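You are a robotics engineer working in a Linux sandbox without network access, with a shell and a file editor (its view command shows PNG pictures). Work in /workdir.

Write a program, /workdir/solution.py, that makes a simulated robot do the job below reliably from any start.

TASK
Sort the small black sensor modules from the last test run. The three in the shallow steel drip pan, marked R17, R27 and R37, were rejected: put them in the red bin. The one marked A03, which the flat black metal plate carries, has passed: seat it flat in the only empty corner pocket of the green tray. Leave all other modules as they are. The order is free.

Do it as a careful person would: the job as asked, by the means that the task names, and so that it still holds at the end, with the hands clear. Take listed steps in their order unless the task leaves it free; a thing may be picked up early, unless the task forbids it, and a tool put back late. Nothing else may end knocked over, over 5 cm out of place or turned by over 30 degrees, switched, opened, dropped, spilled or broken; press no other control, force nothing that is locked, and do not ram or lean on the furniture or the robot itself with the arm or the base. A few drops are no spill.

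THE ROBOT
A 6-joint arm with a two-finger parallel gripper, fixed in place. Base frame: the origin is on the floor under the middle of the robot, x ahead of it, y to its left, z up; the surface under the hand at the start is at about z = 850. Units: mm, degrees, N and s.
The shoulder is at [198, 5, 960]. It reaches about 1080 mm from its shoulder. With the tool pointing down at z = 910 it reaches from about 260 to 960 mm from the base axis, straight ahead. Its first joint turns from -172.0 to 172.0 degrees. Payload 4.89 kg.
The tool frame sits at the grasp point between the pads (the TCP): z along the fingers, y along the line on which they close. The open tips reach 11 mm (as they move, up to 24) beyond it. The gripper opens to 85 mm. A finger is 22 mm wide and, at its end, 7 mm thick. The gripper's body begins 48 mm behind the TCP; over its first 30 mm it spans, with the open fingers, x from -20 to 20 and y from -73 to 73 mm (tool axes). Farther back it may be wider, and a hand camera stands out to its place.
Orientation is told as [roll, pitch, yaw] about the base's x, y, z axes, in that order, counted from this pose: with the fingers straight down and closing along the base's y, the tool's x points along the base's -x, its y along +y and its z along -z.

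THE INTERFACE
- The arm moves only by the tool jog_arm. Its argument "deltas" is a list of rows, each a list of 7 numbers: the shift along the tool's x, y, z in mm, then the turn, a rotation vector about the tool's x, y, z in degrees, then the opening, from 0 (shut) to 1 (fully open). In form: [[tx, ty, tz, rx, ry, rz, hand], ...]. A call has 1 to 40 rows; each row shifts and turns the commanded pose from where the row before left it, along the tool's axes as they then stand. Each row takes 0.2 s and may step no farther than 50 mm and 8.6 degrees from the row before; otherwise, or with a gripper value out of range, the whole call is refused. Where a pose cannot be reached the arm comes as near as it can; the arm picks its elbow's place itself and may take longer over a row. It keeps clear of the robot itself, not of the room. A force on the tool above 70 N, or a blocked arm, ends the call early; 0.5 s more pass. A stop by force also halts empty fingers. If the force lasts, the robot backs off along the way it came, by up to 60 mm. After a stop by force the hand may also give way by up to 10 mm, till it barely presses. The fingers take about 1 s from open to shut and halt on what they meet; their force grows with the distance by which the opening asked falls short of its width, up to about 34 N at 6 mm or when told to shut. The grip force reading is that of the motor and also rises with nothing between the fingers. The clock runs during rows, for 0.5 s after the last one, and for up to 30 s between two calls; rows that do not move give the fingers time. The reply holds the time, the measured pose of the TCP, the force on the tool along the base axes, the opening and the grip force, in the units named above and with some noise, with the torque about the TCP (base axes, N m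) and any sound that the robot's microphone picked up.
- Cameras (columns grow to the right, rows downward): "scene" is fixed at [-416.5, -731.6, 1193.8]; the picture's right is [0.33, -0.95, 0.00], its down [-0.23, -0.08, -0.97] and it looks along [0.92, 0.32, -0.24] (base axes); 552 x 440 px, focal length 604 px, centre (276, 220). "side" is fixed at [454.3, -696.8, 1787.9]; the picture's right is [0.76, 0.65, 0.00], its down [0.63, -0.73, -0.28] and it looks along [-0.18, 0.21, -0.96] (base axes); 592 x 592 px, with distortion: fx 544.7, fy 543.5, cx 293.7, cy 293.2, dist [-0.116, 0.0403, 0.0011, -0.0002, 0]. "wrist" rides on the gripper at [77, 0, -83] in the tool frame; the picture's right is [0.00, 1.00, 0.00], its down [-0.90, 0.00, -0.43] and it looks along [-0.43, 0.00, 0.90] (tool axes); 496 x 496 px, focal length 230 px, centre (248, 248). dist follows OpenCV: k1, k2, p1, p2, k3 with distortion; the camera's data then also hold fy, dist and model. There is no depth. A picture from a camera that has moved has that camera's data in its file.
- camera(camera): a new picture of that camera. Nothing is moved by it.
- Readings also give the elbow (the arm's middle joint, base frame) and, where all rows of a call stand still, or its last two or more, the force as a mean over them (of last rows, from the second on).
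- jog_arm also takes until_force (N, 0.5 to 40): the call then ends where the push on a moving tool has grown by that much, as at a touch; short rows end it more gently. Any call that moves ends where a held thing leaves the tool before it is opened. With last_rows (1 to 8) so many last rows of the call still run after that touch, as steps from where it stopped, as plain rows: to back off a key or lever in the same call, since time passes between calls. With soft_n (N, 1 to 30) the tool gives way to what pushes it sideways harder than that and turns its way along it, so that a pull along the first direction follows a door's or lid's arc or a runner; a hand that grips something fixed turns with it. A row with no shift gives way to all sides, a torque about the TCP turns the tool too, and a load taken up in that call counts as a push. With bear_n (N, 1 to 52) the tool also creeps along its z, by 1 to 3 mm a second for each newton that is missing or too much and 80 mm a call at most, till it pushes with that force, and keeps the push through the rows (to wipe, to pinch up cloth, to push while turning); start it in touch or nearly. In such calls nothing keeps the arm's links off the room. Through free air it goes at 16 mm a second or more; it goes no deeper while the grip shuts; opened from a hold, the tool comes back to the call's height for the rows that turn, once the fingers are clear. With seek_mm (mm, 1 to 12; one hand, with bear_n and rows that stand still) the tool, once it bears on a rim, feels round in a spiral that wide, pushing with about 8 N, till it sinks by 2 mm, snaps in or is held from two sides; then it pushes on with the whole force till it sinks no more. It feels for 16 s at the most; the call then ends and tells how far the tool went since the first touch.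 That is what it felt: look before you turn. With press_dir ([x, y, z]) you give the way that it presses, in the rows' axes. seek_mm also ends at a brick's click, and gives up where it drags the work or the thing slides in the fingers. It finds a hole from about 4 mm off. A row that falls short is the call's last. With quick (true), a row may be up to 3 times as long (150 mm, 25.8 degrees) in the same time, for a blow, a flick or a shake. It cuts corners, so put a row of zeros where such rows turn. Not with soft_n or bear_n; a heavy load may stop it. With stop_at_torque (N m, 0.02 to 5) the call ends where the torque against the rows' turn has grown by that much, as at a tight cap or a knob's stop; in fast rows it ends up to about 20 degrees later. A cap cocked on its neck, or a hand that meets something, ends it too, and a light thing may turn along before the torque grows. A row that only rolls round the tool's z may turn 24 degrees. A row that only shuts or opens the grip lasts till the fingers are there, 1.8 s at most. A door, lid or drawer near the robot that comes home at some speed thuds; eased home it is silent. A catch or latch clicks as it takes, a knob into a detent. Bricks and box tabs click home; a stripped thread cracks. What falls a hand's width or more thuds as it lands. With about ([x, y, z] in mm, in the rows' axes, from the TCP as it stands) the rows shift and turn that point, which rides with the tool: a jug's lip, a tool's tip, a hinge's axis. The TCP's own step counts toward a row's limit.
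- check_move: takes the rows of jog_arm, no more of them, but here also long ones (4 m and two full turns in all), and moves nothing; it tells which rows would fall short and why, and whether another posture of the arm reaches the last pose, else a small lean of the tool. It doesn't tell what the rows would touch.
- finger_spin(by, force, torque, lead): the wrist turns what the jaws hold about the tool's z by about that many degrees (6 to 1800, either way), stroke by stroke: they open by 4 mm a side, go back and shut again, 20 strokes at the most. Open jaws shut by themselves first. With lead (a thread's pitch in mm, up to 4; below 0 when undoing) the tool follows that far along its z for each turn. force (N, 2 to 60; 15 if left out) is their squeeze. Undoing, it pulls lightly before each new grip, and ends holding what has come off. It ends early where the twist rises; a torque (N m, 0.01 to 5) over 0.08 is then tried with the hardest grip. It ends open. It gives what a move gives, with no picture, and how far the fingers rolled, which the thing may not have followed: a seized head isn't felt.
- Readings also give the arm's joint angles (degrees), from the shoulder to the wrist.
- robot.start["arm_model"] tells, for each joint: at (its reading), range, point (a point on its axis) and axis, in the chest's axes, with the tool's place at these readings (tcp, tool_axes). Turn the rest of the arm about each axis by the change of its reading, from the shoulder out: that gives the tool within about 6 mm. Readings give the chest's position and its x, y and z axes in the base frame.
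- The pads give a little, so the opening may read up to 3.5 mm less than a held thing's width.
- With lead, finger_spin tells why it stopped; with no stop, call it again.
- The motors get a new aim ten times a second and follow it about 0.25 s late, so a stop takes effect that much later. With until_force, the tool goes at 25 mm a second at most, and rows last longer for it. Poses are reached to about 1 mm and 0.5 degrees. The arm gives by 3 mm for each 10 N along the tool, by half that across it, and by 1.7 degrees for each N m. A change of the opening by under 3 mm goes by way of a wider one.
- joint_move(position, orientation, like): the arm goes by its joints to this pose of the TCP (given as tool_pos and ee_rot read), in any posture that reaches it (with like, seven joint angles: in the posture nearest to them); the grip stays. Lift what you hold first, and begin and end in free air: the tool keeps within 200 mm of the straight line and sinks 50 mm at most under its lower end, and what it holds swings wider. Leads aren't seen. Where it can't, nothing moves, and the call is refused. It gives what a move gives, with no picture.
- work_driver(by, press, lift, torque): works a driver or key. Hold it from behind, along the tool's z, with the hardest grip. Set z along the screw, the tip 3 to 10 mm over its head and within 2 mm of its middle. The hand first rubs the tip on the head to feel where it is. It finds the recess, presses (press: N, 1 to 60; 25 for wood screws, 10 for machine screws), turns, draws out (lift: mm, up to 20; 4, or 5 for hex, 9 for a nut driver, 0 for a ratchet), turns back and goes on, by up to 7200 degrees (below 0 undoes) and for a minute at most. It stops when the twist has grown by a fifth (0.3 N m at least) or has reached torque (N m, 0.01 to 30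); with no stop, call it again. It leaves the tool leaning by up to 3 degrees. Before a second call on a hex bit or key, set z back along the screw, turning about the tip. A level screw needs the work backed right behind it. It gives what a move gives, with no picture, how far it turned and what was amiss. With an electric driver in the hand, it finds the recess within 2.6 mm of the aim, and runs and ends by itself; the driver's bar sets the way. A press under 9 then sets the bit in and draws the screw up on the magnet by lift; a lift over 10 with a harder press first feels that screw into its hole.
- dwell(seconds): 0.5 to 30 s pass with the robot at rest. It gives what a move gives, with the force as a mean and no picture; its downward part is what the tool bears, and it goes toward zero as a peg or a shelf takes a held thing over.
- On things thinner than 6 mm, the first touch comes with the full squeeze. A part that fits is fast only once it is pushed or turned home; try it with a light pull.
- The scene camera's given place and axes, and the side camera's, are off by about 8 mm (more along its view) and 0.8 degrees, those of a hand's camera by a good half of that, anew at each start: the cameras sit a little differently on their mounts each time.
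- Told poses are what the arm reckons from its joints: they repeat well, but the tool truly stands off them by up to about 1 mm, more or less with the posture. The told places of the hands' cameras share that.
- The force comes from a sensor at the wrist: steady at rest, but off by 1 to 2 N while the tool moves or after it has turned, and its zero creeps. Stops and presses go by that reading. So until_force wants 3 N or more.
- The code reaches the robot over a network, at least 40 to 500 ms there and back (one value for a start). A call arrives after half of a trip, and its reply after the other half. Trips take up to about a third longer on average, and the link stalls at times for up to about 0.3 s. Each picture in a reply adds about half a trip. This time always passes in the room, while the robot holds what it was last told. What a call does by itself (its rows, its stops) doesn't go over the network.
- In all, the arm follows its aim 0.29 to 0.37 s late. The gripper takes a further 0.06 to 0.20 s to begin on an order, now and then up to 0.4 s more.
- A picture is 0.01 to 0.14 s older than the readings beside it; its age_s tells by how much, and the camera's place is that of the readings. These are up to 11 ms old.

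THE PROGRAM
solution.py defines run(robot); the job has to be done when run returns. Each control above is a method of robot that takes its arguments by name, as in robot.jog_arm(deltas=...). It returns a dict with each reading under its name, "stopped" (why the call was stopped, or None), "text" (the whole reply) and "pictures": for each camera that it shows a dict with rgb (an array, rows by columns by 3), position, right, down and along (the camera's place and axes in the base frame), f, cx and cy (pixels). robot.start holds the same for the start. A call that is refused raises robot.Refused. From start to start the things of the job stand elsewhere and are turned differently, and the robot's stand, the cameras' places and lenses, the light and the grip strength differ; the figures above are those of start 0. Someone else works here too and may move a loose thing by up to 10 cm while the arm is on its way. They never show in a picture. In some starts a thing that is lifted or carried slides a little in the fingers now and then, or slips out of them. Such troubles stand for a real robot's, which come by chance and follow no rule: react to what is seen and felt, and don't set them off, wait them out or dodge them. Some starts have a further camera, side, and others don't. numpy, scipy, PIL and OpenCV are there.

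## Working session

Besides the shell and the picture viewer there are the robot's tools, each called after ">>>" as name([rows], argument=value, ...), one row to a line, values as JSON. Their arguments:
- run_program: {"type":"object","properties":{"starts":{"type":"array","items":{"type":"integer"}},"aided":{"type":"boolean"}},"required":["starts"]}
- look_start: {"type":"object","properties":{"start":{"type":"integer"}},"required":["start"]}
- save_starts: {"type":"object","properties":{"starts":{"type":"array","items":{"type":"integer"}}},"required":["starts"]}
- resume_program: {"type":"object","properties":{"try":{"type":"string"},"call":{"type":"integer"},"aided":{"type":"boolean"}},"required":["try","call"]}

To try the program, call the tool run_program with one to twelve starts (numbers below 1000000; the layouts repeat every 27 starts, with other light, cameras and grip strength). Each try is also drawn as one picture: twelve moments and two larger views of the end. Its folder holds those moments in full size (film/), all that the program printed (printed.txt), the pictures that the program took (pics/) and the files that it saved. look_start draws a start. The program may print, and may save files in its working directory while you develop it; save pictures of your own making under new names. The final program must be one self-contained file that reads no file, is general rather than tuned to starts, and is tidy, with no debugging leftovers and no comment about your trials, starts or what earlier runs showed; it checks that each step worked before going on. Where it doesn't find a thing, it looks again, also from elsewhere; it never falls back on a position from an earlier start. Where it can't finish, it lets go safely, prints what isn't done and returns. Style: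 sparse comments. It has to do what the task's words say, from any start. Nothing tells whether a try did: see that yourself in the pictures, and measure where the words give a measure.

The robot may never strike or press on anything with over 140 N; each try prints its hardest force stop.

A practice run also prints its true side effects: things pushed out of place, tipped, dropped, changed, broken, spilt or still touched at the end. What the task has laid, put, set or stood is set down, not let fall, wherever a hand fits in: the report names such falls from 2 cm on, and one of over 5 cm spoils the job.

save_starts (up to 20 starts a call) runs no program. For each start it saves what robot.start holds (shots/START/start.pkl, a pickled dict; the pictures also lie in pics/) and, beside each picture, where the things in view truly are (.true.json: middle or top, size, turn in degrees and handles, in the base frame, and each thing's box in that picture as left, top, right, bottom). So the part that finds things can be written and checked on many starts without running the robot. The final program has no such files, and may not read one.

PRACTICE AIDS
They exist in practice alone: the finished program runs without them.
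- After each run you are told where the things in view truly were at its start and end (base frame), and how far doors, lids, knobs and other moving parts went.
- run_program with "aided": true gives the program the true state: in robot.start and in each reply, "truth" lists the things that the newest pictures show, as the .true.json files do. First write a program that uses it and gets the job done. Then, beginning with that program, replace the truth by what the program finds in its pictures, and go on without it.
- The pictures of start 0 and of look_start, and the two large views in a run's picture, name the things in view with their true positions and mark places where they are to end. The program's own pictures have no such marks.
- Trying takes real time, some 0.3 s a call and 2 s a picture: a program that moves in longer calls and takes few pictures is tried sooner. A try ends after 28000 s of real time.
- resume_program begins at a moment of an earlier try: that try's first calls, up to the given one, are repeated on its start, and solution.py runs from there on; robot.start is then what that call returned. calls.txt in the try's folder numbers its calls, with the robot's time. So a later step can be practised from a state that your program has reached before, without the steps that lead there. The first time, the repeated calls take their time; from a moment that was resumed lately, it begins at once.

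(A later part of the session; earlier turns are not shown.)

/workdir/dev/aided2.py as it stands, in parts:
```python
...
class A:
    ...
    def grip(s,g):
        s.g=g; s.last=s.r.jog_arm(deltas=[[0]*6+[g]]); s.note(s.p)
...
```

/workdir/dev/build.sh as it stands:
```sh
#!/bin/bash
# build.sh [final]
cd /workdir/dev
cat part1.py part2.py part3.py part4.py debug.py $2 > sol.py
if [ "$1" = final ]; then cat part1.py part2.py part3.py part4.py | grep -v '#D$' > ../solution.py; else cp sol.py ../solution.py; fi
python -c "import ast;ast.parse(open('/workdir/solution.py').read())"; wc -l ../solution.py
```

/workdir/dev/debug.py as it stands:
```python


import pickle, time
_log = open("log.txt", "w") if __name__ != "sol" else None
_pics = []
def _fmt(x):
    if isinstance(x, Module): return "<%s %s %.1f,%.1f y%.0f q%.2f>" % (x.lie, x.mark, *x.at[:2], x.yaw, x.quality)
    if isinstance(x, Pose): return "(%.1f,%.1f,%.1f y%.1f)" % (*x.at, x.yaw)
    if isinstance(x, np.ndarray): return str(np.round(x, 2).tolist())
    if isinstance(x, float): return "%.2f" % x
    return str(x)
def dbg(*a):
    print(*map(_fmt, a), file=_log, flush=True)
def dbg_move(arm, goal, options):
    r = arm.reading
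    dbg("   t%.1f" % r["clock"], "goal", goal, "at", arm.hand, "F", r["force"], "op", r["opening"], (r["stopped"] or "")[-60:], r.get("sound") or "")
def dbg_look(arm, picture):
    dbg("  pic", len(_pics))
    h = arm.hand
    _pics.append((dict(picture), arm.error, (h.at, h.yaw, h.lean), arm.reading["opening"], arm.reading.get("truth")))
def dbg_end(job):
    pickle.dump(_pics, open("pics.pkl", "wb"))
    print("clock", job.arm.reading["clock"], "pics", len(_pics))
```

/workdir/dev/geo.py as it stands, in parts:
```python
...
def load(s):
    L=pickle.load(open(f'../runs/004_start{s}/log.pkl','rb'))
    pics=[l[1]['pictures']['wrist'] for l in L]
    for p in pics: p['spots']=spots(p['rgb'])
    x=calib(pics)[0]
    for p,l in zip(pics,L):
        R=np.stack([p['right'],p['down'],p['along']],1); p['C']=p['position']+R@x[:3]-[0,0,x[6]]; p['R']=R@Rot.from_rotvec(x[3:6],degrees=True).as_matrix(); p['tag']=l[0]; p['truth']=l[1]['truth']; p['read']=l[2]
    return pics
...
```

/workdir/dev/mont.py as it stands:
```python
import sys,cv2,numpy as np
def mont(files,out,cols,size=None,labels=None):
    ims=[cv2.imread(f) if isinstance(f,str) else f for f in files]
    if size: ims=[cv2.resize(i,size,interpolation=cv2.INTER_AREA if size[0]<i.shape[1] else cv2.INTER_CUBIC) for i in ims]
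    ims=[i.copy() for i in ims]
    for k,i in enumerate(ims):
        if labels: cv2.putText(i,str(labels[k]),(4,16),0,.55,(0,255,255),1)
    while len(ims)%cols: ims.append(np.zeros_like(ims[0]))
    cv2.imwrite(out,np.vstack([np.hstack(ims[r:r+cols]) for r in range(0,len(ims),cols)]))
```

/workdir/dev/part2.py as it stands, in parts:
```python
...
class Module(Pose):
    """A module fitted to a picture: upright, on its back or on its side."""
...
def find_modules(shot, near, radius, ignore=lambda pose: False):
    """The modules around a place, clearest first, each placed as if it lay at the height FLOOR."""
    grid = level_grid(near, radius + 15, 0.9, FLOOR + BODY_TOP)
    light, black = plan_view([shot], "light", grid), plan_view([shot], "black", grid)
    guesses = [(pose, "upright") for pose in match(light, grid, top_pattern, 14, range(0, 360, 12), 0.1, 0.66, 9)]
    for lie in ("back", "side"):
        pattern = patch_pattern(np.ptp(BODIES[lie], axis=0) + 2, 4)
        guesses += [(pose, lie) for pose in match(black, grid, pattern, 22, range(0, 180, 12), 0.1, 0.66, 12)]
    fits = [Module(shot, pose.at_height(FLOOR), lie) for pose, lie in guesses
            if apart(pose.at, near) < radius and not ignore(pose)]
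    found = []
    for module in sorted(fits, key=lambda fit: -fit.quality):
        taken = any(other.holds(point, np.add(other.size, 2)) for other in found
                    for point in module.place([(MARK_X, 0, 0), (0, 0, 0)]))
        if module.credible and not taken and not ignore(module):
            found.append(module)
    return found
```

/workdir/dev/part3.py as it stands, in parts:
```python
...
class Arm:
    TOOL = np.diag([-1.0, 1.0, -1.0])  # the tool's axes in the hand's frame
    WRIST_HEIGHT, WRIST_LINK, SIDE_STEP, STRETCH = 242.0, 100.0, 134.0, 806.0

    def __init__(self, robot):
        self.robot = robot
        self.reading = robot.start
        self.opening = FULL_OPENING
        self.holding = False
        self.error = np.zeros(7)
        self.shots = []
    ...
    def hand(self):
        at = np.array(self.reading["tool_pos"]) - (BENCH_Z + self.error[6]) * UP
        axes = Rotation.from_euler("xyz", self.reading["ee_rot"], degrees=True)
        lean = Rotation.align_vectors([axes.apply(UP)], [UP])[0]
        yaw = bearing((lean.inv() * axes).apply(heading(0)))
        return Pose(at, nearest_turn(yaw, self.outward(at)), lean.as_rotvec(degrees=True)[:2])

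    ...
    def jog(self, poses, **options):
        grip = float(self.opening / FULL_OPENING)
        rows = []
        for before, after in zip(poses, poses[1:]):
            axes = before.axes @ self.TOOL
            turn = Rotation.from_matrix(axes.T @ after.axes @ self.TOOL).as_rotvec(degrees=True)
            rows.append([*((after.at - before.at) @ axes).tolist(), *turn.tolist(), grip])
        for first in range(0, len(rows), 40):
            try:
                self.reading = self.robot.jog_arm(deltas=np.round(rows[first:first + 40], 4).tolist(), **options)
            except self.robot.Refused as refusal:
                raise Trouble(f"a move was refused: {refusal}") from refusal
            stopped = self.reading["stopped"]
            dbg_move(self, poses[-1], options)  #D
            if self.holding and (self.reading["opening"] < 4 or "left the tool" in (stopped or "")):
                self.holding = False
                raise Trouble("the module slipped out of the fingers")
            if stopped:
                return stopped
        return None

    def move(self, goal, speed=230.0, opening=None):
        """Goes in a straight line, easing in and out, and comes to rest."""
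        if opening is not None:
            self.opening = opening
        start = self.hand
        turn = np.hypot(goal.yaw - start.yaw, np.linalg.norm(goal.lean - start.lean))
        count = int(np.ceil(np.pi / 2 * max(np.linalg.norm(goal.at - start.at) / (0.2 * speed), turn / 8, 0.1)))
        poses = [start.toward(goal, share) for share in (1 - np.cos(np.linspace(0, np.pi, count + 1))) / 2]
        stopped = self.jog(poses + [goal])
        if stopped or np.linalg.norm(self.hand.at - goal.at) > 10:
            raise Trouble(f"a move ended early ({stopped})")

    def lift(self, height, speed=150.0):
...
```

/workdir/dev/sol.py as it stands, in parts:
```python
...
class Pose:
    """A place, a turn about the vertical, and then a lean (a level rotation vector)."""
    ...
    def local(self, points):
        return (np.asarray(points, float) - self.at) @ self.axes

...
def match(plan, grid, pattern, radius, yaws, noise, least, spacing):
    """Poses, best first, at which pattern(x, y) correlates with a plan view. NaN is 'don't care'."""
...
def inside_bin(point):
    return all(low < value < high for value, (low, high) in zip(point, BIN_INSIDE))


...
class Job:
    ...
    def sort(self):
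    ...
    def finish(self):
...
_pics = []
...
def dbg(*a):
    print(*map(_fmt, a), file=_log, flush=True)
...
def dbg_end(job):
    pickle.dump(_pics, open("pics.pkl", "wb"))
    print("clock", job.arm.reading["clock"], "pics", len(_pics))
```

```bash
cd /workdir/runs; for r in 011_start3 012_start41 012_start51; do grep -B1 -A1 '^release' $r/log.txt | cut -c1-60 | tr '\n' ' '; echo; done; sed -n 1,34p 012_start41/log.txt | cut -c1-70
```

```text
   t57.8 goal (416.5,-446.1,96.0 y-44.1) at (416.4,-445.8,96 release (901.7,-477.1,32.2 y55.6) [-9.8, -17.43] 0    t61.2 goal (584.8,-555.3,96.0 y5.8) at (585.2,-554.9,95.9 -- bin (911.5,-475.3,0.0 y164.2) release (906.1,-472.4,32.5 y70.7) [-9.75, -17.46] 0    t68.4 goal (906.1,-472.4,96.0 y70.7) at (905.7,-472.6,96. --    t107.4 goal (437.8,-409.5,96.0 y-45.1) at (437.8,-409.6,9 release (931.2,-490.5,33.4 y55.7) [-14.63, -26.19] 0    t111.2 goal (603.0,-549.8,96.0 y5.3) at (603.1,-549.0,97. --    t155.5 goal (374.1,-460.1,96.0 y-44.0) at (374.3,-460.1,9 release (883.6,-465.9,35.4 y-64.2) [-7.31, -13.1] 4    t159.6 goal (615.8,-555.7,96.0 y-54.1) at (615.5,-556.4,9 
   t53.4 goal (369.3,-480.8,96.0 y-44.5) at (369.1,-480.6,95 release (679.0,-554.6,28.0 y-35.6) [-0.0, -0.0] 0    t56.6 goal (528.1,-614.9,96.0 y-40.0) at (527.8,-615.2,96 --    t95.0 goal (347.0,-516.6,96.0 y-44.6) at (347.1,-516.4,95 release (708.2,-535.9,28.1 y-35.2) [-0.0, -0.0] 0    t98.5 goal (538.1,-625.3,96.0 y-39.9) at (538.0,-626.0,96 --    t138.5 goal (305.5,-531.2,96.0 y-43.9) at (305.5,-531.0,9 release (733.6,-515.5,30.5 y-35.2) [5.45, -8.39] 0    t142.7 goal (546.9,-629.9,96.0 y-39.5) at (546.3,-631.5,9 
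   t52.0 goal (345.7,-446.5,96.0 y-44.6) at (345.6,-446.2,95 release (693.5,-550.1,27.9 y-45.4) [-0.0, -0.0] 0    t56.6 goal (693.5,-550.1,96.0 y-45.4) at (693.4,-550.0,95 --    t92.6 goal (304.1,-460.3,96.0 y-44.9) at (303.7,-460.7,96 release (724.1,-537.4,28.2 y-45.0) [-0.0, -0.0] 0    t98.0 goal (724.1,-537.4,96.0 y-45.0) at (724.4,-538.8,96 --    t134.1 goal (367.8,-411.7,96.0 y-44.9) at (367.8,-411.3,9 release (750.8,-522.6,29.2 y-44.9) [1.95, -4.6] 0    t137.3 goal (499.3,-527.6,96.0 y-44.9) at (499.7,-527.6,9 
   t3.6 goal (393.7,-622.2,220.0 y8.5) at (393.4,-622.0,220.3 y8.4) F 
  pic 0
   t8.4 goal (334.3,-631.1,140.0 y-66.5) at (335.3,-631.5,140.3 y-66.2
  pic 1
   t13.3 goal (287.4,-668.4,220.0 y-141.5) at (287.0,-667.8,219.7 y-14
  pic 2
   t17.9 goal (334.3,-631.1,290.0 y-66.5) at (333.7,-631.3,290.8 y-66.
  pic 3
survey True [0.6, 2.27, 8.81, -0.2, -0.34, -0.05, 0.01] pan (340.3,-50
   t25.4 goal (271.7,-877.0,96.0 y-76.4) at (271.7,-876.9,96.6 y-76.5)
  pic 4
tray (261.5,-840.2,0.0 y135.1)
pockets [(39.6, -54.0)] 5
   t30.7 goal (591.5,-542.9,200.0 y-7.7) at (590.6,-541.9,200.5 y-7.5)
  pic 5
bin (695.3,-543.6,0.0 y212.3)
   t35.2 goal (354.8,-535.4,110.0 y-61.2) at (354.4,-536.3,110.1 y-61.
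  pic 6
search <upright R17 369.0,-480.4 y315 q2.70> <upright R37 305.2,-530.1
binned 0
   t38.3 goal (369.0,-480.4,96.0 y-45.3) at (369.1,-480.5,95.8 y-45.3)
   t41.1 goal (369.0,-480.4,60.0 y-45.3) at (369.1,-480.4,60.2 y-45.4)
  pic 7
close <upright R17 369.2,-480.6 y315 q2.65> 1 1
   t43.6 goal (369.2,-480.6,60.2 y-44.5) at (369.2,-480.3,60.2 y-44.5)
   t46.9 goal (369.2,-480.6,19.5 y-44.5) at (369.2,-480.6,28.2 y-44.5)
   t48.2 goal (369.2,-480.6,29.2 y-44.5) at (369.2,-480.4,29.2 y-44.5)
   t49.8 goal (369.2,-480.4,29.2 y-44.5) at (369.2,-480.4,29.2 y-44.5)
grip (369.2,-480.6,27.5 y-44.5) ground 4.21 tips 4.66 opening 14.80
   t51.6 goal (369.2,-480.4,46.0 y-44.5) at (369.3,-480.8,46.0 y-44.5)
   t53.4 goal (369.3,-480.8,96.0 y-44.5) at (369.1,-480.6,95.7 y-44.5)
release (679.0,-554.6,28.0 y-35.6) [-0.0, -0.0] 0
   t56.6 goal (528.1,-614.9,96.0 y-40.0) at (527.8,-615.2,96.8 y-40.2)
   t59.4 goal (679.0,-554.6,96.0 y-35.6) at (679.1,-553.9,94.4 y-35.5)
```

```bash
cd /workdir/dev; python - <<'E'
s=open('part3.py').read()
s=s.replace('''        stopped = self.jog(poses + [goal])
        if stopped or''','''        stopped = self.jog(poses + [goal])
        if self.SLIP in (stopped or ""):  # late word of a slip that has been noticed already
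            self.move(goal, speed)
        elif stopped or''')
s=s.replace('''"left the tool" in (stopped or "")''','''self.SLIP in (stopped or "")''')
s=s.replace('''    WRIST_HEIGHT,''','''    SLIP = "left the tool"
    WRIST_HEIGHT,''',1)
open('part3.py','w').write(s)
s=open('part2.py').read()
s=s.replace('''    guesses = [(pose, "upright") for pose in match(light, grid, top_pattern, 14, range(0, 360, 12), 0.1, 0.66, 9)]
''','''    light = cv2.GaussianBlur(light, (3, 3), 0.6)
    guesses = [(pose, "upright") for yaws in (range(0, 180, 12), range(180, 360, 12))
               for pose in match(light, grid, top_pattern, 14, yaws, 0.1, 0.68, 7)]
''')
s=s.replace('''    fits = [Module(''','''    guesses += [(Pose(pose.at, pose.yaw + turn), "upright") for pose, lie in guesses if lie == "back" for turn in (0, 180)]
    fits = [Module(''')
open('part2.py','w').write(s)
E
cat > inject.py <<'E'

_run = run
def run(robot):
    rng = np.random.default_rng(int(abs(np.sum(robot.start["tool_pos"])) * 10) + int(np.asarray(robot.start["pictures"]["wrist"]["rgb"]).sum()) % 1000)
    class Proxy:
        Refused = robot.Refused; start = robot.start; left = None; budget = BUDGET
        def camera(s, **k):
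            r = robot.camera(**k); s.truth = r.get("truth"); return r
        def jog_arm(s, deltas, **k):
            held = deltas[0][6] == 0 and job.arm.holding
            kind = "A" if job.arm.hand.at[0] and len(job.binned) >= 3 else "R"
            if not held: s.left = None
            elif s.left is None: s.left = rng.integers(*SPAN[kind]) if s.budget[kind] > 0 else 10 ** 6
            if held:
                if s.left < len(deltas):
                    s.budget[kind] -= 1
                    deltas = [list(d) for d in deltas][:36]
                    while len(deltas) < s.left + 4: deltas.append([0] * 7)
                    deltas[s.left][6] = deltas[s.left + 1][6] = (job.grip.width + 4) / 85
                    deltas = deltas[:40]
                    dbg("INJECT"); s.left = 10 ** 6
                else: s.left -= len(deltas)
            return robot.jog_arm(deltas=deltas, **k)
    p = Proxy(); job = Job(p)
    global dbg_look
    def dbg_look(arm, picture):
        h = arm.hand
        T = [t for t in p.truth or [] if "module" in t["name"] and "tray" not in t["name"] and (t["yaw"] != -135 or t["tilt"])]
        dbg("  pic", len(_pics), [(*np.round(np.subtract(t["centre"], [0, 0, 850])).astype(int).tolist(), int(t["yaw"]), int(t["tilt"])) for t in T if not inside_bin(job.bin.local(t["centre"]))])
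        _pics.append((dict(picture), arm.error, (h.at, h.yaw, h.lean), arm.reading["opening"], p.truth))
    global print
    _print = print
    def print(*a, **k):
        if k or "slipped" not in a[0]: _print(*a, **k)
    try: job.sort()
    except Trouble as trouble: print(f"Stopping: {trouble}.")
    finally: job.finish(); dbg_end(job)
BUDGET = {"R": 5, "A": 3}
SPAN = {"R": (6, 34), "A": (2, 14)}
E
./build.sh dev inject.py
```

```text
1255 ../solution.py
```

>>> run_program(starts=[3,5,7,9,11,12], aided=true)

```text
start 3: the program ran to its end; ended at 653 s after 248 calls; force stops 0; side effects: none; picture: runs/013_start3/film.png
truly, at the start (base frame, mm): rejected sensor module middle [438.0, -410.0, 858.0], turned -135.0 degrees; red reject bin middle [912.0, -476.0, 875.0], turned 164.0 degrees; rejected sensor module middle [417.0, -445.0, 858.0], turned -135.0 degrees; rejected sensor module middle [375.0, -460.0, 858.0], turned -135.0 degrees; sensor module middle [255.0, -566.0, 857.0], turned -135.0 degrees; green tray front left pocket top [341.0, -703.0, 853.0], turned -135.0 degrees
truly, at the end (base frame, mm): rejected sensor module middle [954.0, -487.0, 857.0], turned -26.0 degrees; red reject bin middle [912.0, -476.0, 875.0], turned 164.0 degrees; rejected sensor module middle [861.0, -467.0, 866.0], turned 163.0 degrees; rejected sensor module middle [909.0, -477.0, 866.0], turned -77.0 degrees; sensor module middle [342.0, -705.0, 857.0], turned -135.0 degrees; green tray front left pocket top [340.0, -704.0, 853.0], turned -135.0 degrees; sensor module middle [371.0, -786.0, 857.0], turned -135.0 degrees; sensor module middle [397.0, -760.0, 857.0], turned -135.0 degrees; green module tray middle [330.0,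 -770.0, 854.0], turned -135.0 degrees; sensor module middle [346.0, -811.0, 857.0], turned -135.0 degrees; sensor module middle [320.0, -836.0, 857.0], turned -135.0 degrees; sensor module middle [265.0, -779.0, 857.0], turned -135.0 degrees; antistatic dust brush middle [382.0, -856.0, 854.0], turned -123.0 degrees; hex key middle [417.0, -643.0, 852.0], turned -115.0 degrees; foam swab middle [488.0, -662.0, 854.0], turned -120.0 degrees; sensor module middle [246.0, -855.0, 857.0], turned -135.0 degrees
truly, parts that move: left station flow knob turns from 0 (shut) to 270 (open) degrees: 0 at the start, 0 to 0 on the way, 0 at the end; left station pusher slides from 0 (shut) to 24 (open) mm: 0 at the start, 0 to 0 on the way, 0 at the end; top drawer slides from 0 (shut) to 380 (open) mm: 0 at the start, 0 to 0 on the way, 0 at the end; middle drawer slides from 0 (shut) to 380 (open) mm: 0 at the start, 0 to 0 on the way, 0 at the end; left station micrometer knob turns from 0 (shut) to 4320 (open) degrees: 0 at the start, 0 to 0 on the way, 0 at the end
Trying again: a module is not where it was seen.
Done: the rejected modules are in the red bin and A03 is seated in the green tray.
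clock 653.1 pics 68

start 5: the program ran to its end; ended at 1259 s after 445 calls; force stops 0; side effects: none; picture: runs/013_start5/film.png
truly, at the start (base frame, mm): rejected sensor module middle [438.0, -410.0, 858.0], turned -135.0 degrees; red reject bin middle [947.0, -443.0, 875.0], turned 118.0 degrees; rejected sensor module middle [417.0, -445.0, 858.0], turned -135.0 degrees; rejected sensor module middle [375.0, -460.0, 858.0], turned -135.0 degrees; sensor module middle [255.0, -566.0, 857.0], turned -135.0 degrees; green tray front left pocket top [341.0, -703.0, 853.0], turned -135.0 degrees; steel drip pan middle [410.0, -438.0, 854.0], turned -135.0 degrees; black shim plate middle [255.0, -566.0, 851.0], turned -135.0 degrees
truly, at the end (base frame, mm): rejected sensor module middle [943.0, -447.0, 860.0], turned -161.0 degrees; red reject bin middle [947.0, -443.0, 875.0], turned 118.0 degrees; rejected sensor module middle [988.0, -470.0, 857.0], turned 81.0 degrees; rejected sensor module middle [959.0, -460.0, 857.0], turned 174.0 degrees; sensor module middle [342.0, -702.0, 857.0], turned -135.0 degrees; green tray front left pocket top [341.0, -703.0, 853.0], turned -135.0 degrees; sensor module middle [372.0, -785.0, 857.0], turned -135.0 degrees; sensor module middle [397.0, -759.0, 857.0], turned -135.0 degrees; green module tray middle [331.0, -769.0, 854.0], turned -135.0 degrees; sensor module middle [346.0, -810.0, 857.0], turned -135.0 degrees; sensor module middle [321.0, -836.0, 857.0], turned -135.0 degrees; sensor module middle [265.0, -779.0, 857.0], turned -135.0 degrees; antistatic dust brush middle [382.0, -856.0, 854.0], turned -123.0 degrees; hex key middle [417.0, -643.0, 852.0], turned -115.0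 degrees; foam swab middle [488.0, -662.0, 854.0], turned -120.0 degrees; sensor module middle [246.0, -855.0, 857.0], turned -135.0 degrees
truly, parts that move: left station flow knob turns from 0 (shut) to 270 (open) degrees: 0 at the start, 0 to 0 on the way, 0 at the end; left station pusher slides from 0 (shut) to 24 (open) mm: 0 at the start, 0 to 0 on the way, 0 at the end; top drawer slides from 0 (shut) to 380 (open) mm: 0 at the start, 0 to 0 on the way, 0 at the end; middle drawer slides from 0 (shut) to 380 (open) mm: 0 at the start, 0 to 0 on the way, 0 at the end; left station micrometer knob turns from 0 (shut) to 4320 (open) degrees: 0 at the start, 0 to 0 on the way, 0 at the end
Trying again: a module is not where it was seen.
Trying again: a module is not where it was seen.
Trying again: the fingers missed the module.
Trying again: the fingers missed the module.
Trying again: the fingers missed the module.
Trying again: the fingers missed the module.
Trying again: a module is not where it was seen.
Trying again: the fingers missed the module.
Trying again: a module is not where it was seen.
Not done: only 2 of the rejected modules are known to be in the red bin.
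clock 1259.2 pics 171

start 7: the program ran to its end; ended at 482 s after 192 calls; force stops 0; side effects: none; picture: runs/013_start7/film.png
truly, at the start (base frame, mm): rejected sensor module middle [368.0, -339.0, 858.0], turned -135.0 degrees; red reject bin middle [856.0, -348.0, 875.0], turned 168.0 degrees; rejected sensor module middle [347.0, -375.0, 858.0], turned -135.0 degrees; rejected sensor module middle [304.0, -389.0, 858.0], turned -135.0 degrees; sensor module middle [184.0, -495.0, 857.0], turned -135.0 degrees; green tray front left pocket top [270.0, -632.0, 853.0], turned -135.0 degrees; steel drip pan middle [339.0, -368.0, 854.0], turned -135.0 degrees; black shim plate middle [184.0, -495.0, 851.0], turned -135.0 degrees; hex key middle [347.0, -573.0, 852.0], turned -115.0 degrees; foam swab middle [417.0, -591.0, 854.0], turned -120.0 degrees; sensor module middle [327.0, -689.0, 857.0], turned -135.0 degrees; top drawer middle [488.0, -281.0, 706.0], slid to 0.0 (shut 0.0, open 380.0)
truly, at the end (base frame, mm): rejected sensor module middle [865.0, -357.0, 857.0], turned 106.0 degrees; red reject bin middle [856.0, -348.0, 875.0], turned 168.0 degrees; rejected sensor module middle [894.0, -365.0, 857.0], turned 22.0 degrees; rejected sensor module middle [832.0, -350.0, 857.0], turned -13.0 degrees; sensor module middle [272.0, -633.0, 857.0], turned -135.0 degrees; green tray front left pocket top [272.0, -631.0, 853.0], turned -135.0 degrees; sensor module middle [302.0, -713.0, 857.0], turned -135.0 degrees; sensor module middle [328.0, -688.0, 857.0], turned -135.0 degrees; green module tray middle [261.0, -698.0, 854.0], turned -135.0 degrees; sensor module middle [277.0, -739.0, 857.0], turned -135.0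 degrees; sensor module middle [251.0, -764.0, 857.0], turned -135.0 degrees; sensor module middle [195.0, -707.0, 857.0], turned -135.0 degrees; antistatic dust brush middle [311.0, -785.0, 854.0], turned -123.0 degrees; hex key middle [347.0, -573.0, 852.0], turned -115.0 degrees; foam swab middle [417.0, -591.0, 854.0], turned -120.0 degrees; sensor module middle [175.0, -784.0, 857.0], turned -135.0 degrees
truly, parts that move: top drawer slides from 0 (shut) to 380 (open) mm: 0 at the start, 0 to 0 on the way, 0 at the end; left station flow knob turns from 0 (shut) to 270 (open) degrees: 0 at the start, 0 to 0 on the way, 0 at the end; left station pusher slides from 0 (shut) to 24 (open) mm: 0 at the start, 0 to 0 on the way, 0 at the end; middle drawer slides from 0 (shut) to 380 (open) mm: 0 at the start, 0 to 0 on the way, 0 at the end
Trying again: the fingers missed the module.
Done: the rejected modules are in the red bin and A03 is seated in the green tray.
clock 481.9 pics 52

start 9: the program ran to its end; ended at 484 s after 210 calls; force stops 0; side effects: none; picture: runs/013_start9/film.png
truly, at the start (base frame, mm): rejected sensor module middle [403.0, -445.0, 858.0], turned -135.0 degrees; red reject bin middle [849.0, -440.0, 875.0], turned 0.0 degrees; rejected sensor module middle [382.0, -481.0, 858.0], turned -135.0 degrees; rejected sensor module middle [340.0, -495.0, 858.0], turned -135.0 degrees; sensor module middle [219.0, -601.0, 857.0], turned -135.0 degrees; green tray front left pocket top [306.0, -738.0, 853.0], turned -135.0 degrees; steel drip pan middle [375.0, -474.0, 854.0], turned -135.0 degrees; black shim plate middle [219.0, -601.0, 851.0], turned -135.0 degrees; hex key middle [382.0, -679.0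, 852.0], turned -115.0 degrees
truly, at the end (base frame, mm): rejected sensor module middle [822.0, -441.0, 857.0], turned -71.0 degrees; red reject bin middle [849.0, -441.0, 875.0], turned 0.0 degrees; rejected sensor module middle [789.0, -438.0, 857.0], turned -105.0 degrees; rejected sensor module middle [869.0, -442.0, 857.0], turned 153.0 degrees; sensor module middle [306.0, -738.0, 857.0], turned -135.0 degrees; green tray front left pocket top [306.0, -738.0, 853.0], turned -135.0 degrees; sensor module middle [337.0, -820.0, 857.0], turned -135.0 degrees; sensor module middle [362.0, -795.0, 857.0], turned -135.0 degrees; green module tray middle [296.0, -805.0, 854.0], turned -135.0 degrees; sensor module middle [311.0, -846.0, 857.0], turned -135.0 degrees; sensor module middle [286.0, -871.0, 857.0], turned -135.0 degrees; sensor module middle [229.0, -815.0, 857.0], turned -135.0 degrees; antistatic dust brush middle [347.0, -891.0, 854.0], turned -123.0 degrees; hex key middle [382.0, -679.0, 852.0], turned -115.0 degrees; foam swab middle [453.0, -697.0, 854.0], turned -120.0 degrees; sensor module middle [210.0, -890.0, 857.0], turned -135.0 degrees
truly, parts that move: left station flow knob turns from 0 (shut) to 270 (open) degrees: 0 at the start, 0 to 0 on the way, 0 at the end; left station pusher slides from 0 (shut) to 24 (open) mm: 0 at the start, 0 to 0 on the way, 0 at the end; left station micrometer knob turns from 0 (shut) to 4320 (open) degrees: 0 at the start, 0 to 0 on the way, 0 at the end
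Done: the rejected modules are in the red bin and A03 is seated in the green tray.
clock 483.8 pics 50

start 11: the program ran to its end; ended at 890 s after 352 calls; force stops 0; side effects: none; picture: runs/013_start11/film.png
truly, at the start (base frame, mm): rejected sensor module middle [332.0, -445.0, 858.0], turned -135.0 degrees; red reject bin middle [755.0, -443.0, 875.0], turned 156.0 degrees; rejected sensor module middle [311.0, -481.0, 858.0], turned -135.0 degrees; rejected sensor module middle [269.0, -495.0, 858.0], turned -135.0 degrees; sensor module middle [149.0, -601.0, 857.0], turned -135.0 degrees; green tray front left pocket top [235.0, -738.0, 853.0], turned -135.0 degrees; sensor module middle [35.0, -938.0, 857.0], turned -135.0 degrees; sensor module middle [60.0, -913.0, 857.0], turned -135.0 degrees; red main switch middle [3.0, -1010.0, 905.0], turned to 90.0 degrees (shut 0.0, open 90.0); sensor module middle [86.0, -888.0, 857.0], turned -135.0 degrees; sensor module middle [111.0, -862.0, 857.0], turned -135.0 degrees; blue air valve middle [-41.0, -1054.0, 905.0], turned to 90.0 degrees (shut 0.0, open 90.0); sensor module middle [63.0, -967.0, 857.0], turned -135.0 degrees; sensor module middle [89.0, -941.0, 857.0], turned -135.0 degrees; sensor module middle [114.0, -916.0, 857.0], turned -135.0 degrees; black module tray middle [101.0, -928.0, 854.0], turned -135.0 degrees
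truly, at the end (base frame, mm): rejected sensor module middle [771.0, -449.0, 857.0], turned -41.0 degrees; red reject bin middle [755.0, -442.0, 875.0], turned 156.0 degrees; rejected sensor module middle [737.0, -437.0, 857.0], turned -41.0 degrees; rejected sensor module middle [530.0, -581.0, 863.0], turned -48.0 degrees; sensor module middle [236.0, -739.0, 857.0], turned -135.0 degrees; green tray front left pocket top [235.0, -738.0, 853.0], turned -135.0 degrees; sensor module middle [266.0, -820.0, 857.0], turned -135.0 degrees; sensor module middle [291.0, -795.0, 857.0], turned -135.0 degrees; green module tray middle [225.0, -805.0, 854.0], turned -135.0 degrees; sensor module middle [240.0, -846.0, 857.0], turned -135.0 degrees; sensor module middle [215.0, -871.0, 857.0], turned -135.0 degrees; sensor module middle [159.0, -815.0, 857.0], turned -135.0 degrees; antistatic dust brush middle [276.0, -891.0, 854.0], turned -123.0 degrees; hex key middle [311.0, -679.0, 852.0], turned -115.0 degrees; sensor module middle [139.0, -890.0, 857.0], turned -135.0 degrees; sensor module middle [168.0, -918.0, 857.0], turned -135.0 degrees
truly, parts that move: red main switch turns from 0 (shut) to 90 (open) degrees: 90 at the start, 90 to 90 on the way, 90 at the end; blue air valve turns from 0 (shut) to 90 (open) degrees: 90 at the start, 90 to 90 on the way, 90 at the end; left station flow knob turns from 0 (shut) to 270 (open) degrees: 0 at the start, 0 to 0 on the way, 0 at the end; top drawer slides from 0 (shut) to 380 (open) mm: 0 at the start, 0 to 0 on the way, 0 at the end; left station pusher slides from 0 (shut) to 24 (open) mm: 0 at the start, 0 to 0 on the way, 0 at the end; middle drawer slides from 0 (shut) to 380 (open) mm: 0 at the start, 0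 to 0 on the way, 0 at the end; left station micrometer knob turns from 0 (shut) to 4320 (open) degrees: 0 at the start, 0 to 0 on the way, 0 at the end
Trying again: the fingers missed the module.
Trying again: a module is not where it was seen.
Trying again: the fingers missed the module.
Trying again: the fingers missed the module.
Trying again: a module is not where it was seen.
Trying again: a module is not where it was seen.
Trying again: the fingers missed the module.
Trying again: a module is not where it was seen.
Not done: only 2 of the rejected modules are known to be in the red bin.
clock 889.8 pics 124

start 12: the program ran to its end; ended at 336 s after 159 calls; force stops 0; side effects: none; picture: runs/013_start12/film.png
truly, at the start (base frame, mm): rejected sensor module middle [403.0, -445.0, 858.0], turned -135.0 degrees; red reject bin middle [613.0, -762.0, 875.0], turned 55.0 degrees; rejected sensor module middle [382.0, -481.0, 858.0], turned -135.0 degrees; rejected sensor module middle [340.0, -495.0, 858.0], turned -135.0 degrees; sensor module middle [219.0, -601.0, 857.0], turned -135.0 degrees; green tray front left pocket top [306.0, -738.0, 853.0], turned -135.0 degrees; steel drip pan middle [375.0, -474.0, 854.0], turned -135.0 degrees
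truly, at the end (base frame, mm): rejected sensor module middle [615.0, -794.0, 857.0], turned -140.0 degrees; red reject bin middle [613.0, -762.0, 875.0], turned 54.0 degrees; rejected sensor module middle [631.0, -743.0, 857.0], turned -57.0 degrees; rejected sensor module middle [604.0, -755.0, 860.0], turned 11.0 degrees; sensor module middle [307.0, -741.0, 857.0], turned -135.0 degrees; green tray front left pocket top [305.0, -740.0, 853.0], turned -135.0 degrees; sensor module middle [336.0, -822.0, 857.0], turned -135.0 degrees; sensor module middle [361.0, -796.0, 857.0], turned -135.0 degrees; green module tray middle [295.0, -806.0, 854.0], turned -135.0 degrees; sensor module middle [310.0, -848.0, 857.0], turned -135.0 degrees; sensor module middle [285.0, -873.0, 857.0], turned -135.0 degrees; sensor module middle [229.0, -817.0, 857.0], turned -135.0 degrees; antistatic dust brush middle [347.0, -891.0, 854.0], turned -123.0 degrees; hex key middle [382.0, -679.0, 852.0], turned -115.0 degrees; sensor module middle [210.0, -890.0, 857.0], turned -135.0 degrees; sensor module middle [238.0, -918.0, 857.0], turned -135.0 degrees
truly, parts that move: left station flow knob turns from 0 (shut) to 270 (open) degrees: 0 at the start, 0 to 0 on the way, 0 at the end; right station flow knob turns from 0 (shut) to 270 (open) degrees: 0 at the start, 0 to 0 on the way, 0 at the end; top drawer slides from 0 (shut) to 380 (open) mm: 0 at the start, 0 to 0 on the way, 0 at the end; left station micrometer knob turns from 0 (shut) to 4320 (open) degrees: 0 at the start, 0 to 0 on the way, 0 at the end; left station pusher slides from 0 (shut) to 24 (open) mm: 0 at the start, 0 to 0 on the way, 0 at the end; middle drawer slides from 0 (shut) to 380 (open) mm: 0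 at the start, 0 to 0 on the way, 0 at the end
Trying again: a module is not where it was seen.
Done: the rejected modules are in the red bin and A03 is seated in the green tray.
clock 336.3 pics 42
```

```bash
cd /workdir/runs; cat > ../dev/brief.sh <<'E'
#!/bin/bash
grep -v '^   t' /workdir/runs/$1/log.txt | grep -v -E '^(bin|tray|binned|release|was there|error) ' | sed -E 's/(-?[0-9]+)\.[0-9],/\1,/g; s/(-?[0-9]+)\.[0-9] y/\1 y/g; s/upright/up/g; s/ None//g; s/TROUBLE (.{14}).*/T:\1/; s/^held <[^>]*>/held/; s/opening/op/' | tr '\n' ';' | sed 's/;  pic/\n/g' | cut -c1-${2:-230}
E
chmod +x ../dev/brief.sh; for s in 3 7 12; do echo == $s; ../dev/brief.sh 013_start$s | grep -B1 -A2 -E 'T:(a mod|the fin)'; done; echo == 11;  ../dev/brief.sh 013_start11 | grep -B1 -E 'T:(a mod|the fin)' | grep -v '^--'; echo == 5;  ../dev/brief.sh 013_start5 | grep -E 'T:(a mod|the fin)'
```

```text
== 3
 8 [(419, -440, 11, -19, 90)];search <up R17 438,-409 y314 q2.54> <up R37 374,-459 y316 q2.53> <side 418,-438 y158 q0.99>
 9 [(409, -402, 8, -137, 0), (419, -440, 11, -32, 90)];close <up 437,-410 y319 q1.17> 0 1;T:a module is no
 10 [(409, -402, 8, -137, 0), (419, -440, 11, -32, 90)];search <up R17 408,-402 y313 q2.73> <up R37 374,-459 y316 q2.57> <side 418,-438 y158 q0.98>
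 11 [(409, -402, 8, -137, 0), (419, -440, 11, -32, 90)];close <up R17 409,-402 y314 q2.61> 1 2;grip (409,-402,27 y-46.2) ground 3.51 tips 3.74 op 14.80;INJECT;T:the module sli
== 7
 36 [];search <up 831,-349 y77 q2.12> <back 585,-308 y129 q0.80> <back 576,-363 y46 q0.77>
 37 [];close <back 585,-306 y129 q0.48> 0 0;grip (585,-306,27 y-50.5) ground 35.97 tips 35.84 op 20.70;T:the fingers mi
 38 [];search
 39 [];search <up A03 183,-493 y315 q1.95>
== 12
 26 [];search <back 415,-519 y46 q0.88>
 27 [];close <back 412,-522 y46 q0.27> 0 0;T:a module is no
 28 [];search
 29 [];search <up A03 218,-601 y315 q2.13>
== 11
 33 [(528, -580, 13, -49, 90)];search <back 529,-578 y70 q0.82>
 34 [(528, -580, 13, -49, 90)];close <back 530,-578 y64 q0.87> 1 1;grip (530,-578,27 y-115.8) ground -0.33 tips 0.32 op 17.20;T:the fingers mi
 39 [(529, -580, 13, -49, 90)];search <back 531,-579 y69 q0.84>
 40 [(529, -580, 13, -49, 90)];close <back 529,-578 y66 q0.36> 0 0;T:a module is no
 45 [(529, -580, 13, -49, 90)];search <back 530,-579 y70 q0.82>
 46 [(529, -580, 13, -49, 90)];close <back 531,-579 y64 q0.89> 1 1;grip (531,-579,27 y-115.8) ground -0.27 tips 0.57 op 17.20;T:the fingers mi
 58 [(530, -581, 13, -48, 90)];search <side 477,-481 y-4 q0.79>
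 59 [(530, -581, 13, -48, 90)];close <side 476,-481 y-8 q0.67> 0 0;grip (476,-481,27 y-7.9) ground 11.65 tips 11.77 op 6.00;T:the fingers mi
 73 [(530, -581, 13, -48, 90)];search <side 533,-579 y149 q0.90> <back 552,-473 y49 q0.89>
 74 [(530, -581, 13, -48, 90)];close <back 552,-475 y69 q0.28> 0 0;T:a module is no
 88 [(530, -581, 13, -48, 90)];search <back 552,-473 y47 q0.88>
 89 [(530, -581, 13, -48, 90)];close <back 552,-477 y43 q0.40> 0 0;T:a module is no
 102 [(530, -581, 13, -48, 90)];search <side 477,-480 y-2 q0.84>
 103 [(530, -581, 13, -48, 90)];close <side 477,-476 y-4 q0.46> 0 0;grip (477,-476,27 y-93.6) ground 18.17 tips 16.79 op 0.00;T:the fingers mi
 117 [(530, -581, 13, -48, 90)];search <back 551,-473 y47 q0.85>
 118 [(530, -581, 13, -48, 90)];close <back 552,-474 y67 q0.26> 0 0;T:a module is no
== 5
 7 [(405, -481, 8, -136, 0)];close <up 372,-450 y268 q1.25> 0 1;T:a module is no
 46 [];close <side 905,-466 y87 q0.31> 0 0;T:a module is no
 72 [];close <back 654,-429 y45 q0.54> 0 0;grip (654,-429,27 y45.0) ground 35.55 tips 35.41 op 7.10;T:the fingers mi
 100 [];close <back 652,-444 y46 q0.56> 0 0;grip (652,-444,27 y-44.4) ground 18.41 tips 18.40 op 29.90;T:the fingers mi
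 114 [];close <side 758,-337 y35 q0.57> 0 0;grip (758,-337,27 y34.6) ground 41.06 tips 41.11 op 0.00;T:the fingers mi
 117 [];close <side 749,-345 y38 q0.54> 0 0;grip (749,-345,27 y-51.8) ground 38.39 tips 36.78 op 0.00;T:the fingers mi
 143 [];close <back 646,-383 y132 q0.34> 0 0;T:a module is no
 146 [];close <side 750,-346 y45 q0.61> 0 0;grip (750,-346,27 y44.8) ground 36.82 tips 36.53 op 0.00;T:the fingers mi
 165 [];close <side 663,-369 y84 q0.27> 0 0;T:a module is no
```

```bash
cd /workdir/dev; cat > show.py <<'E'
import sys,pickle,cv2,numpy as np
from mont import mont
ims=[];lab=[]
for a in sys.argv[1:]:
    r,i=a.split(':'); P=pickle.load(open(f'../runs/{r}/pics.pkl','rb'))
    for k in map(int,i.split(',')): ims.append(np.ascontiguousarray(np.asarray(P[k][0]['rgb'],np.uint8)[:400,:,::-1])); lab.append(f'{r[9:]}:{k}')
mont(ims,'/tmp/m.png',min(len(ims),3),None,lab)
E
python show.py 013_start11:34,58,74 013_start5:46,114 013_start12:26
```

```text
(no output)
```

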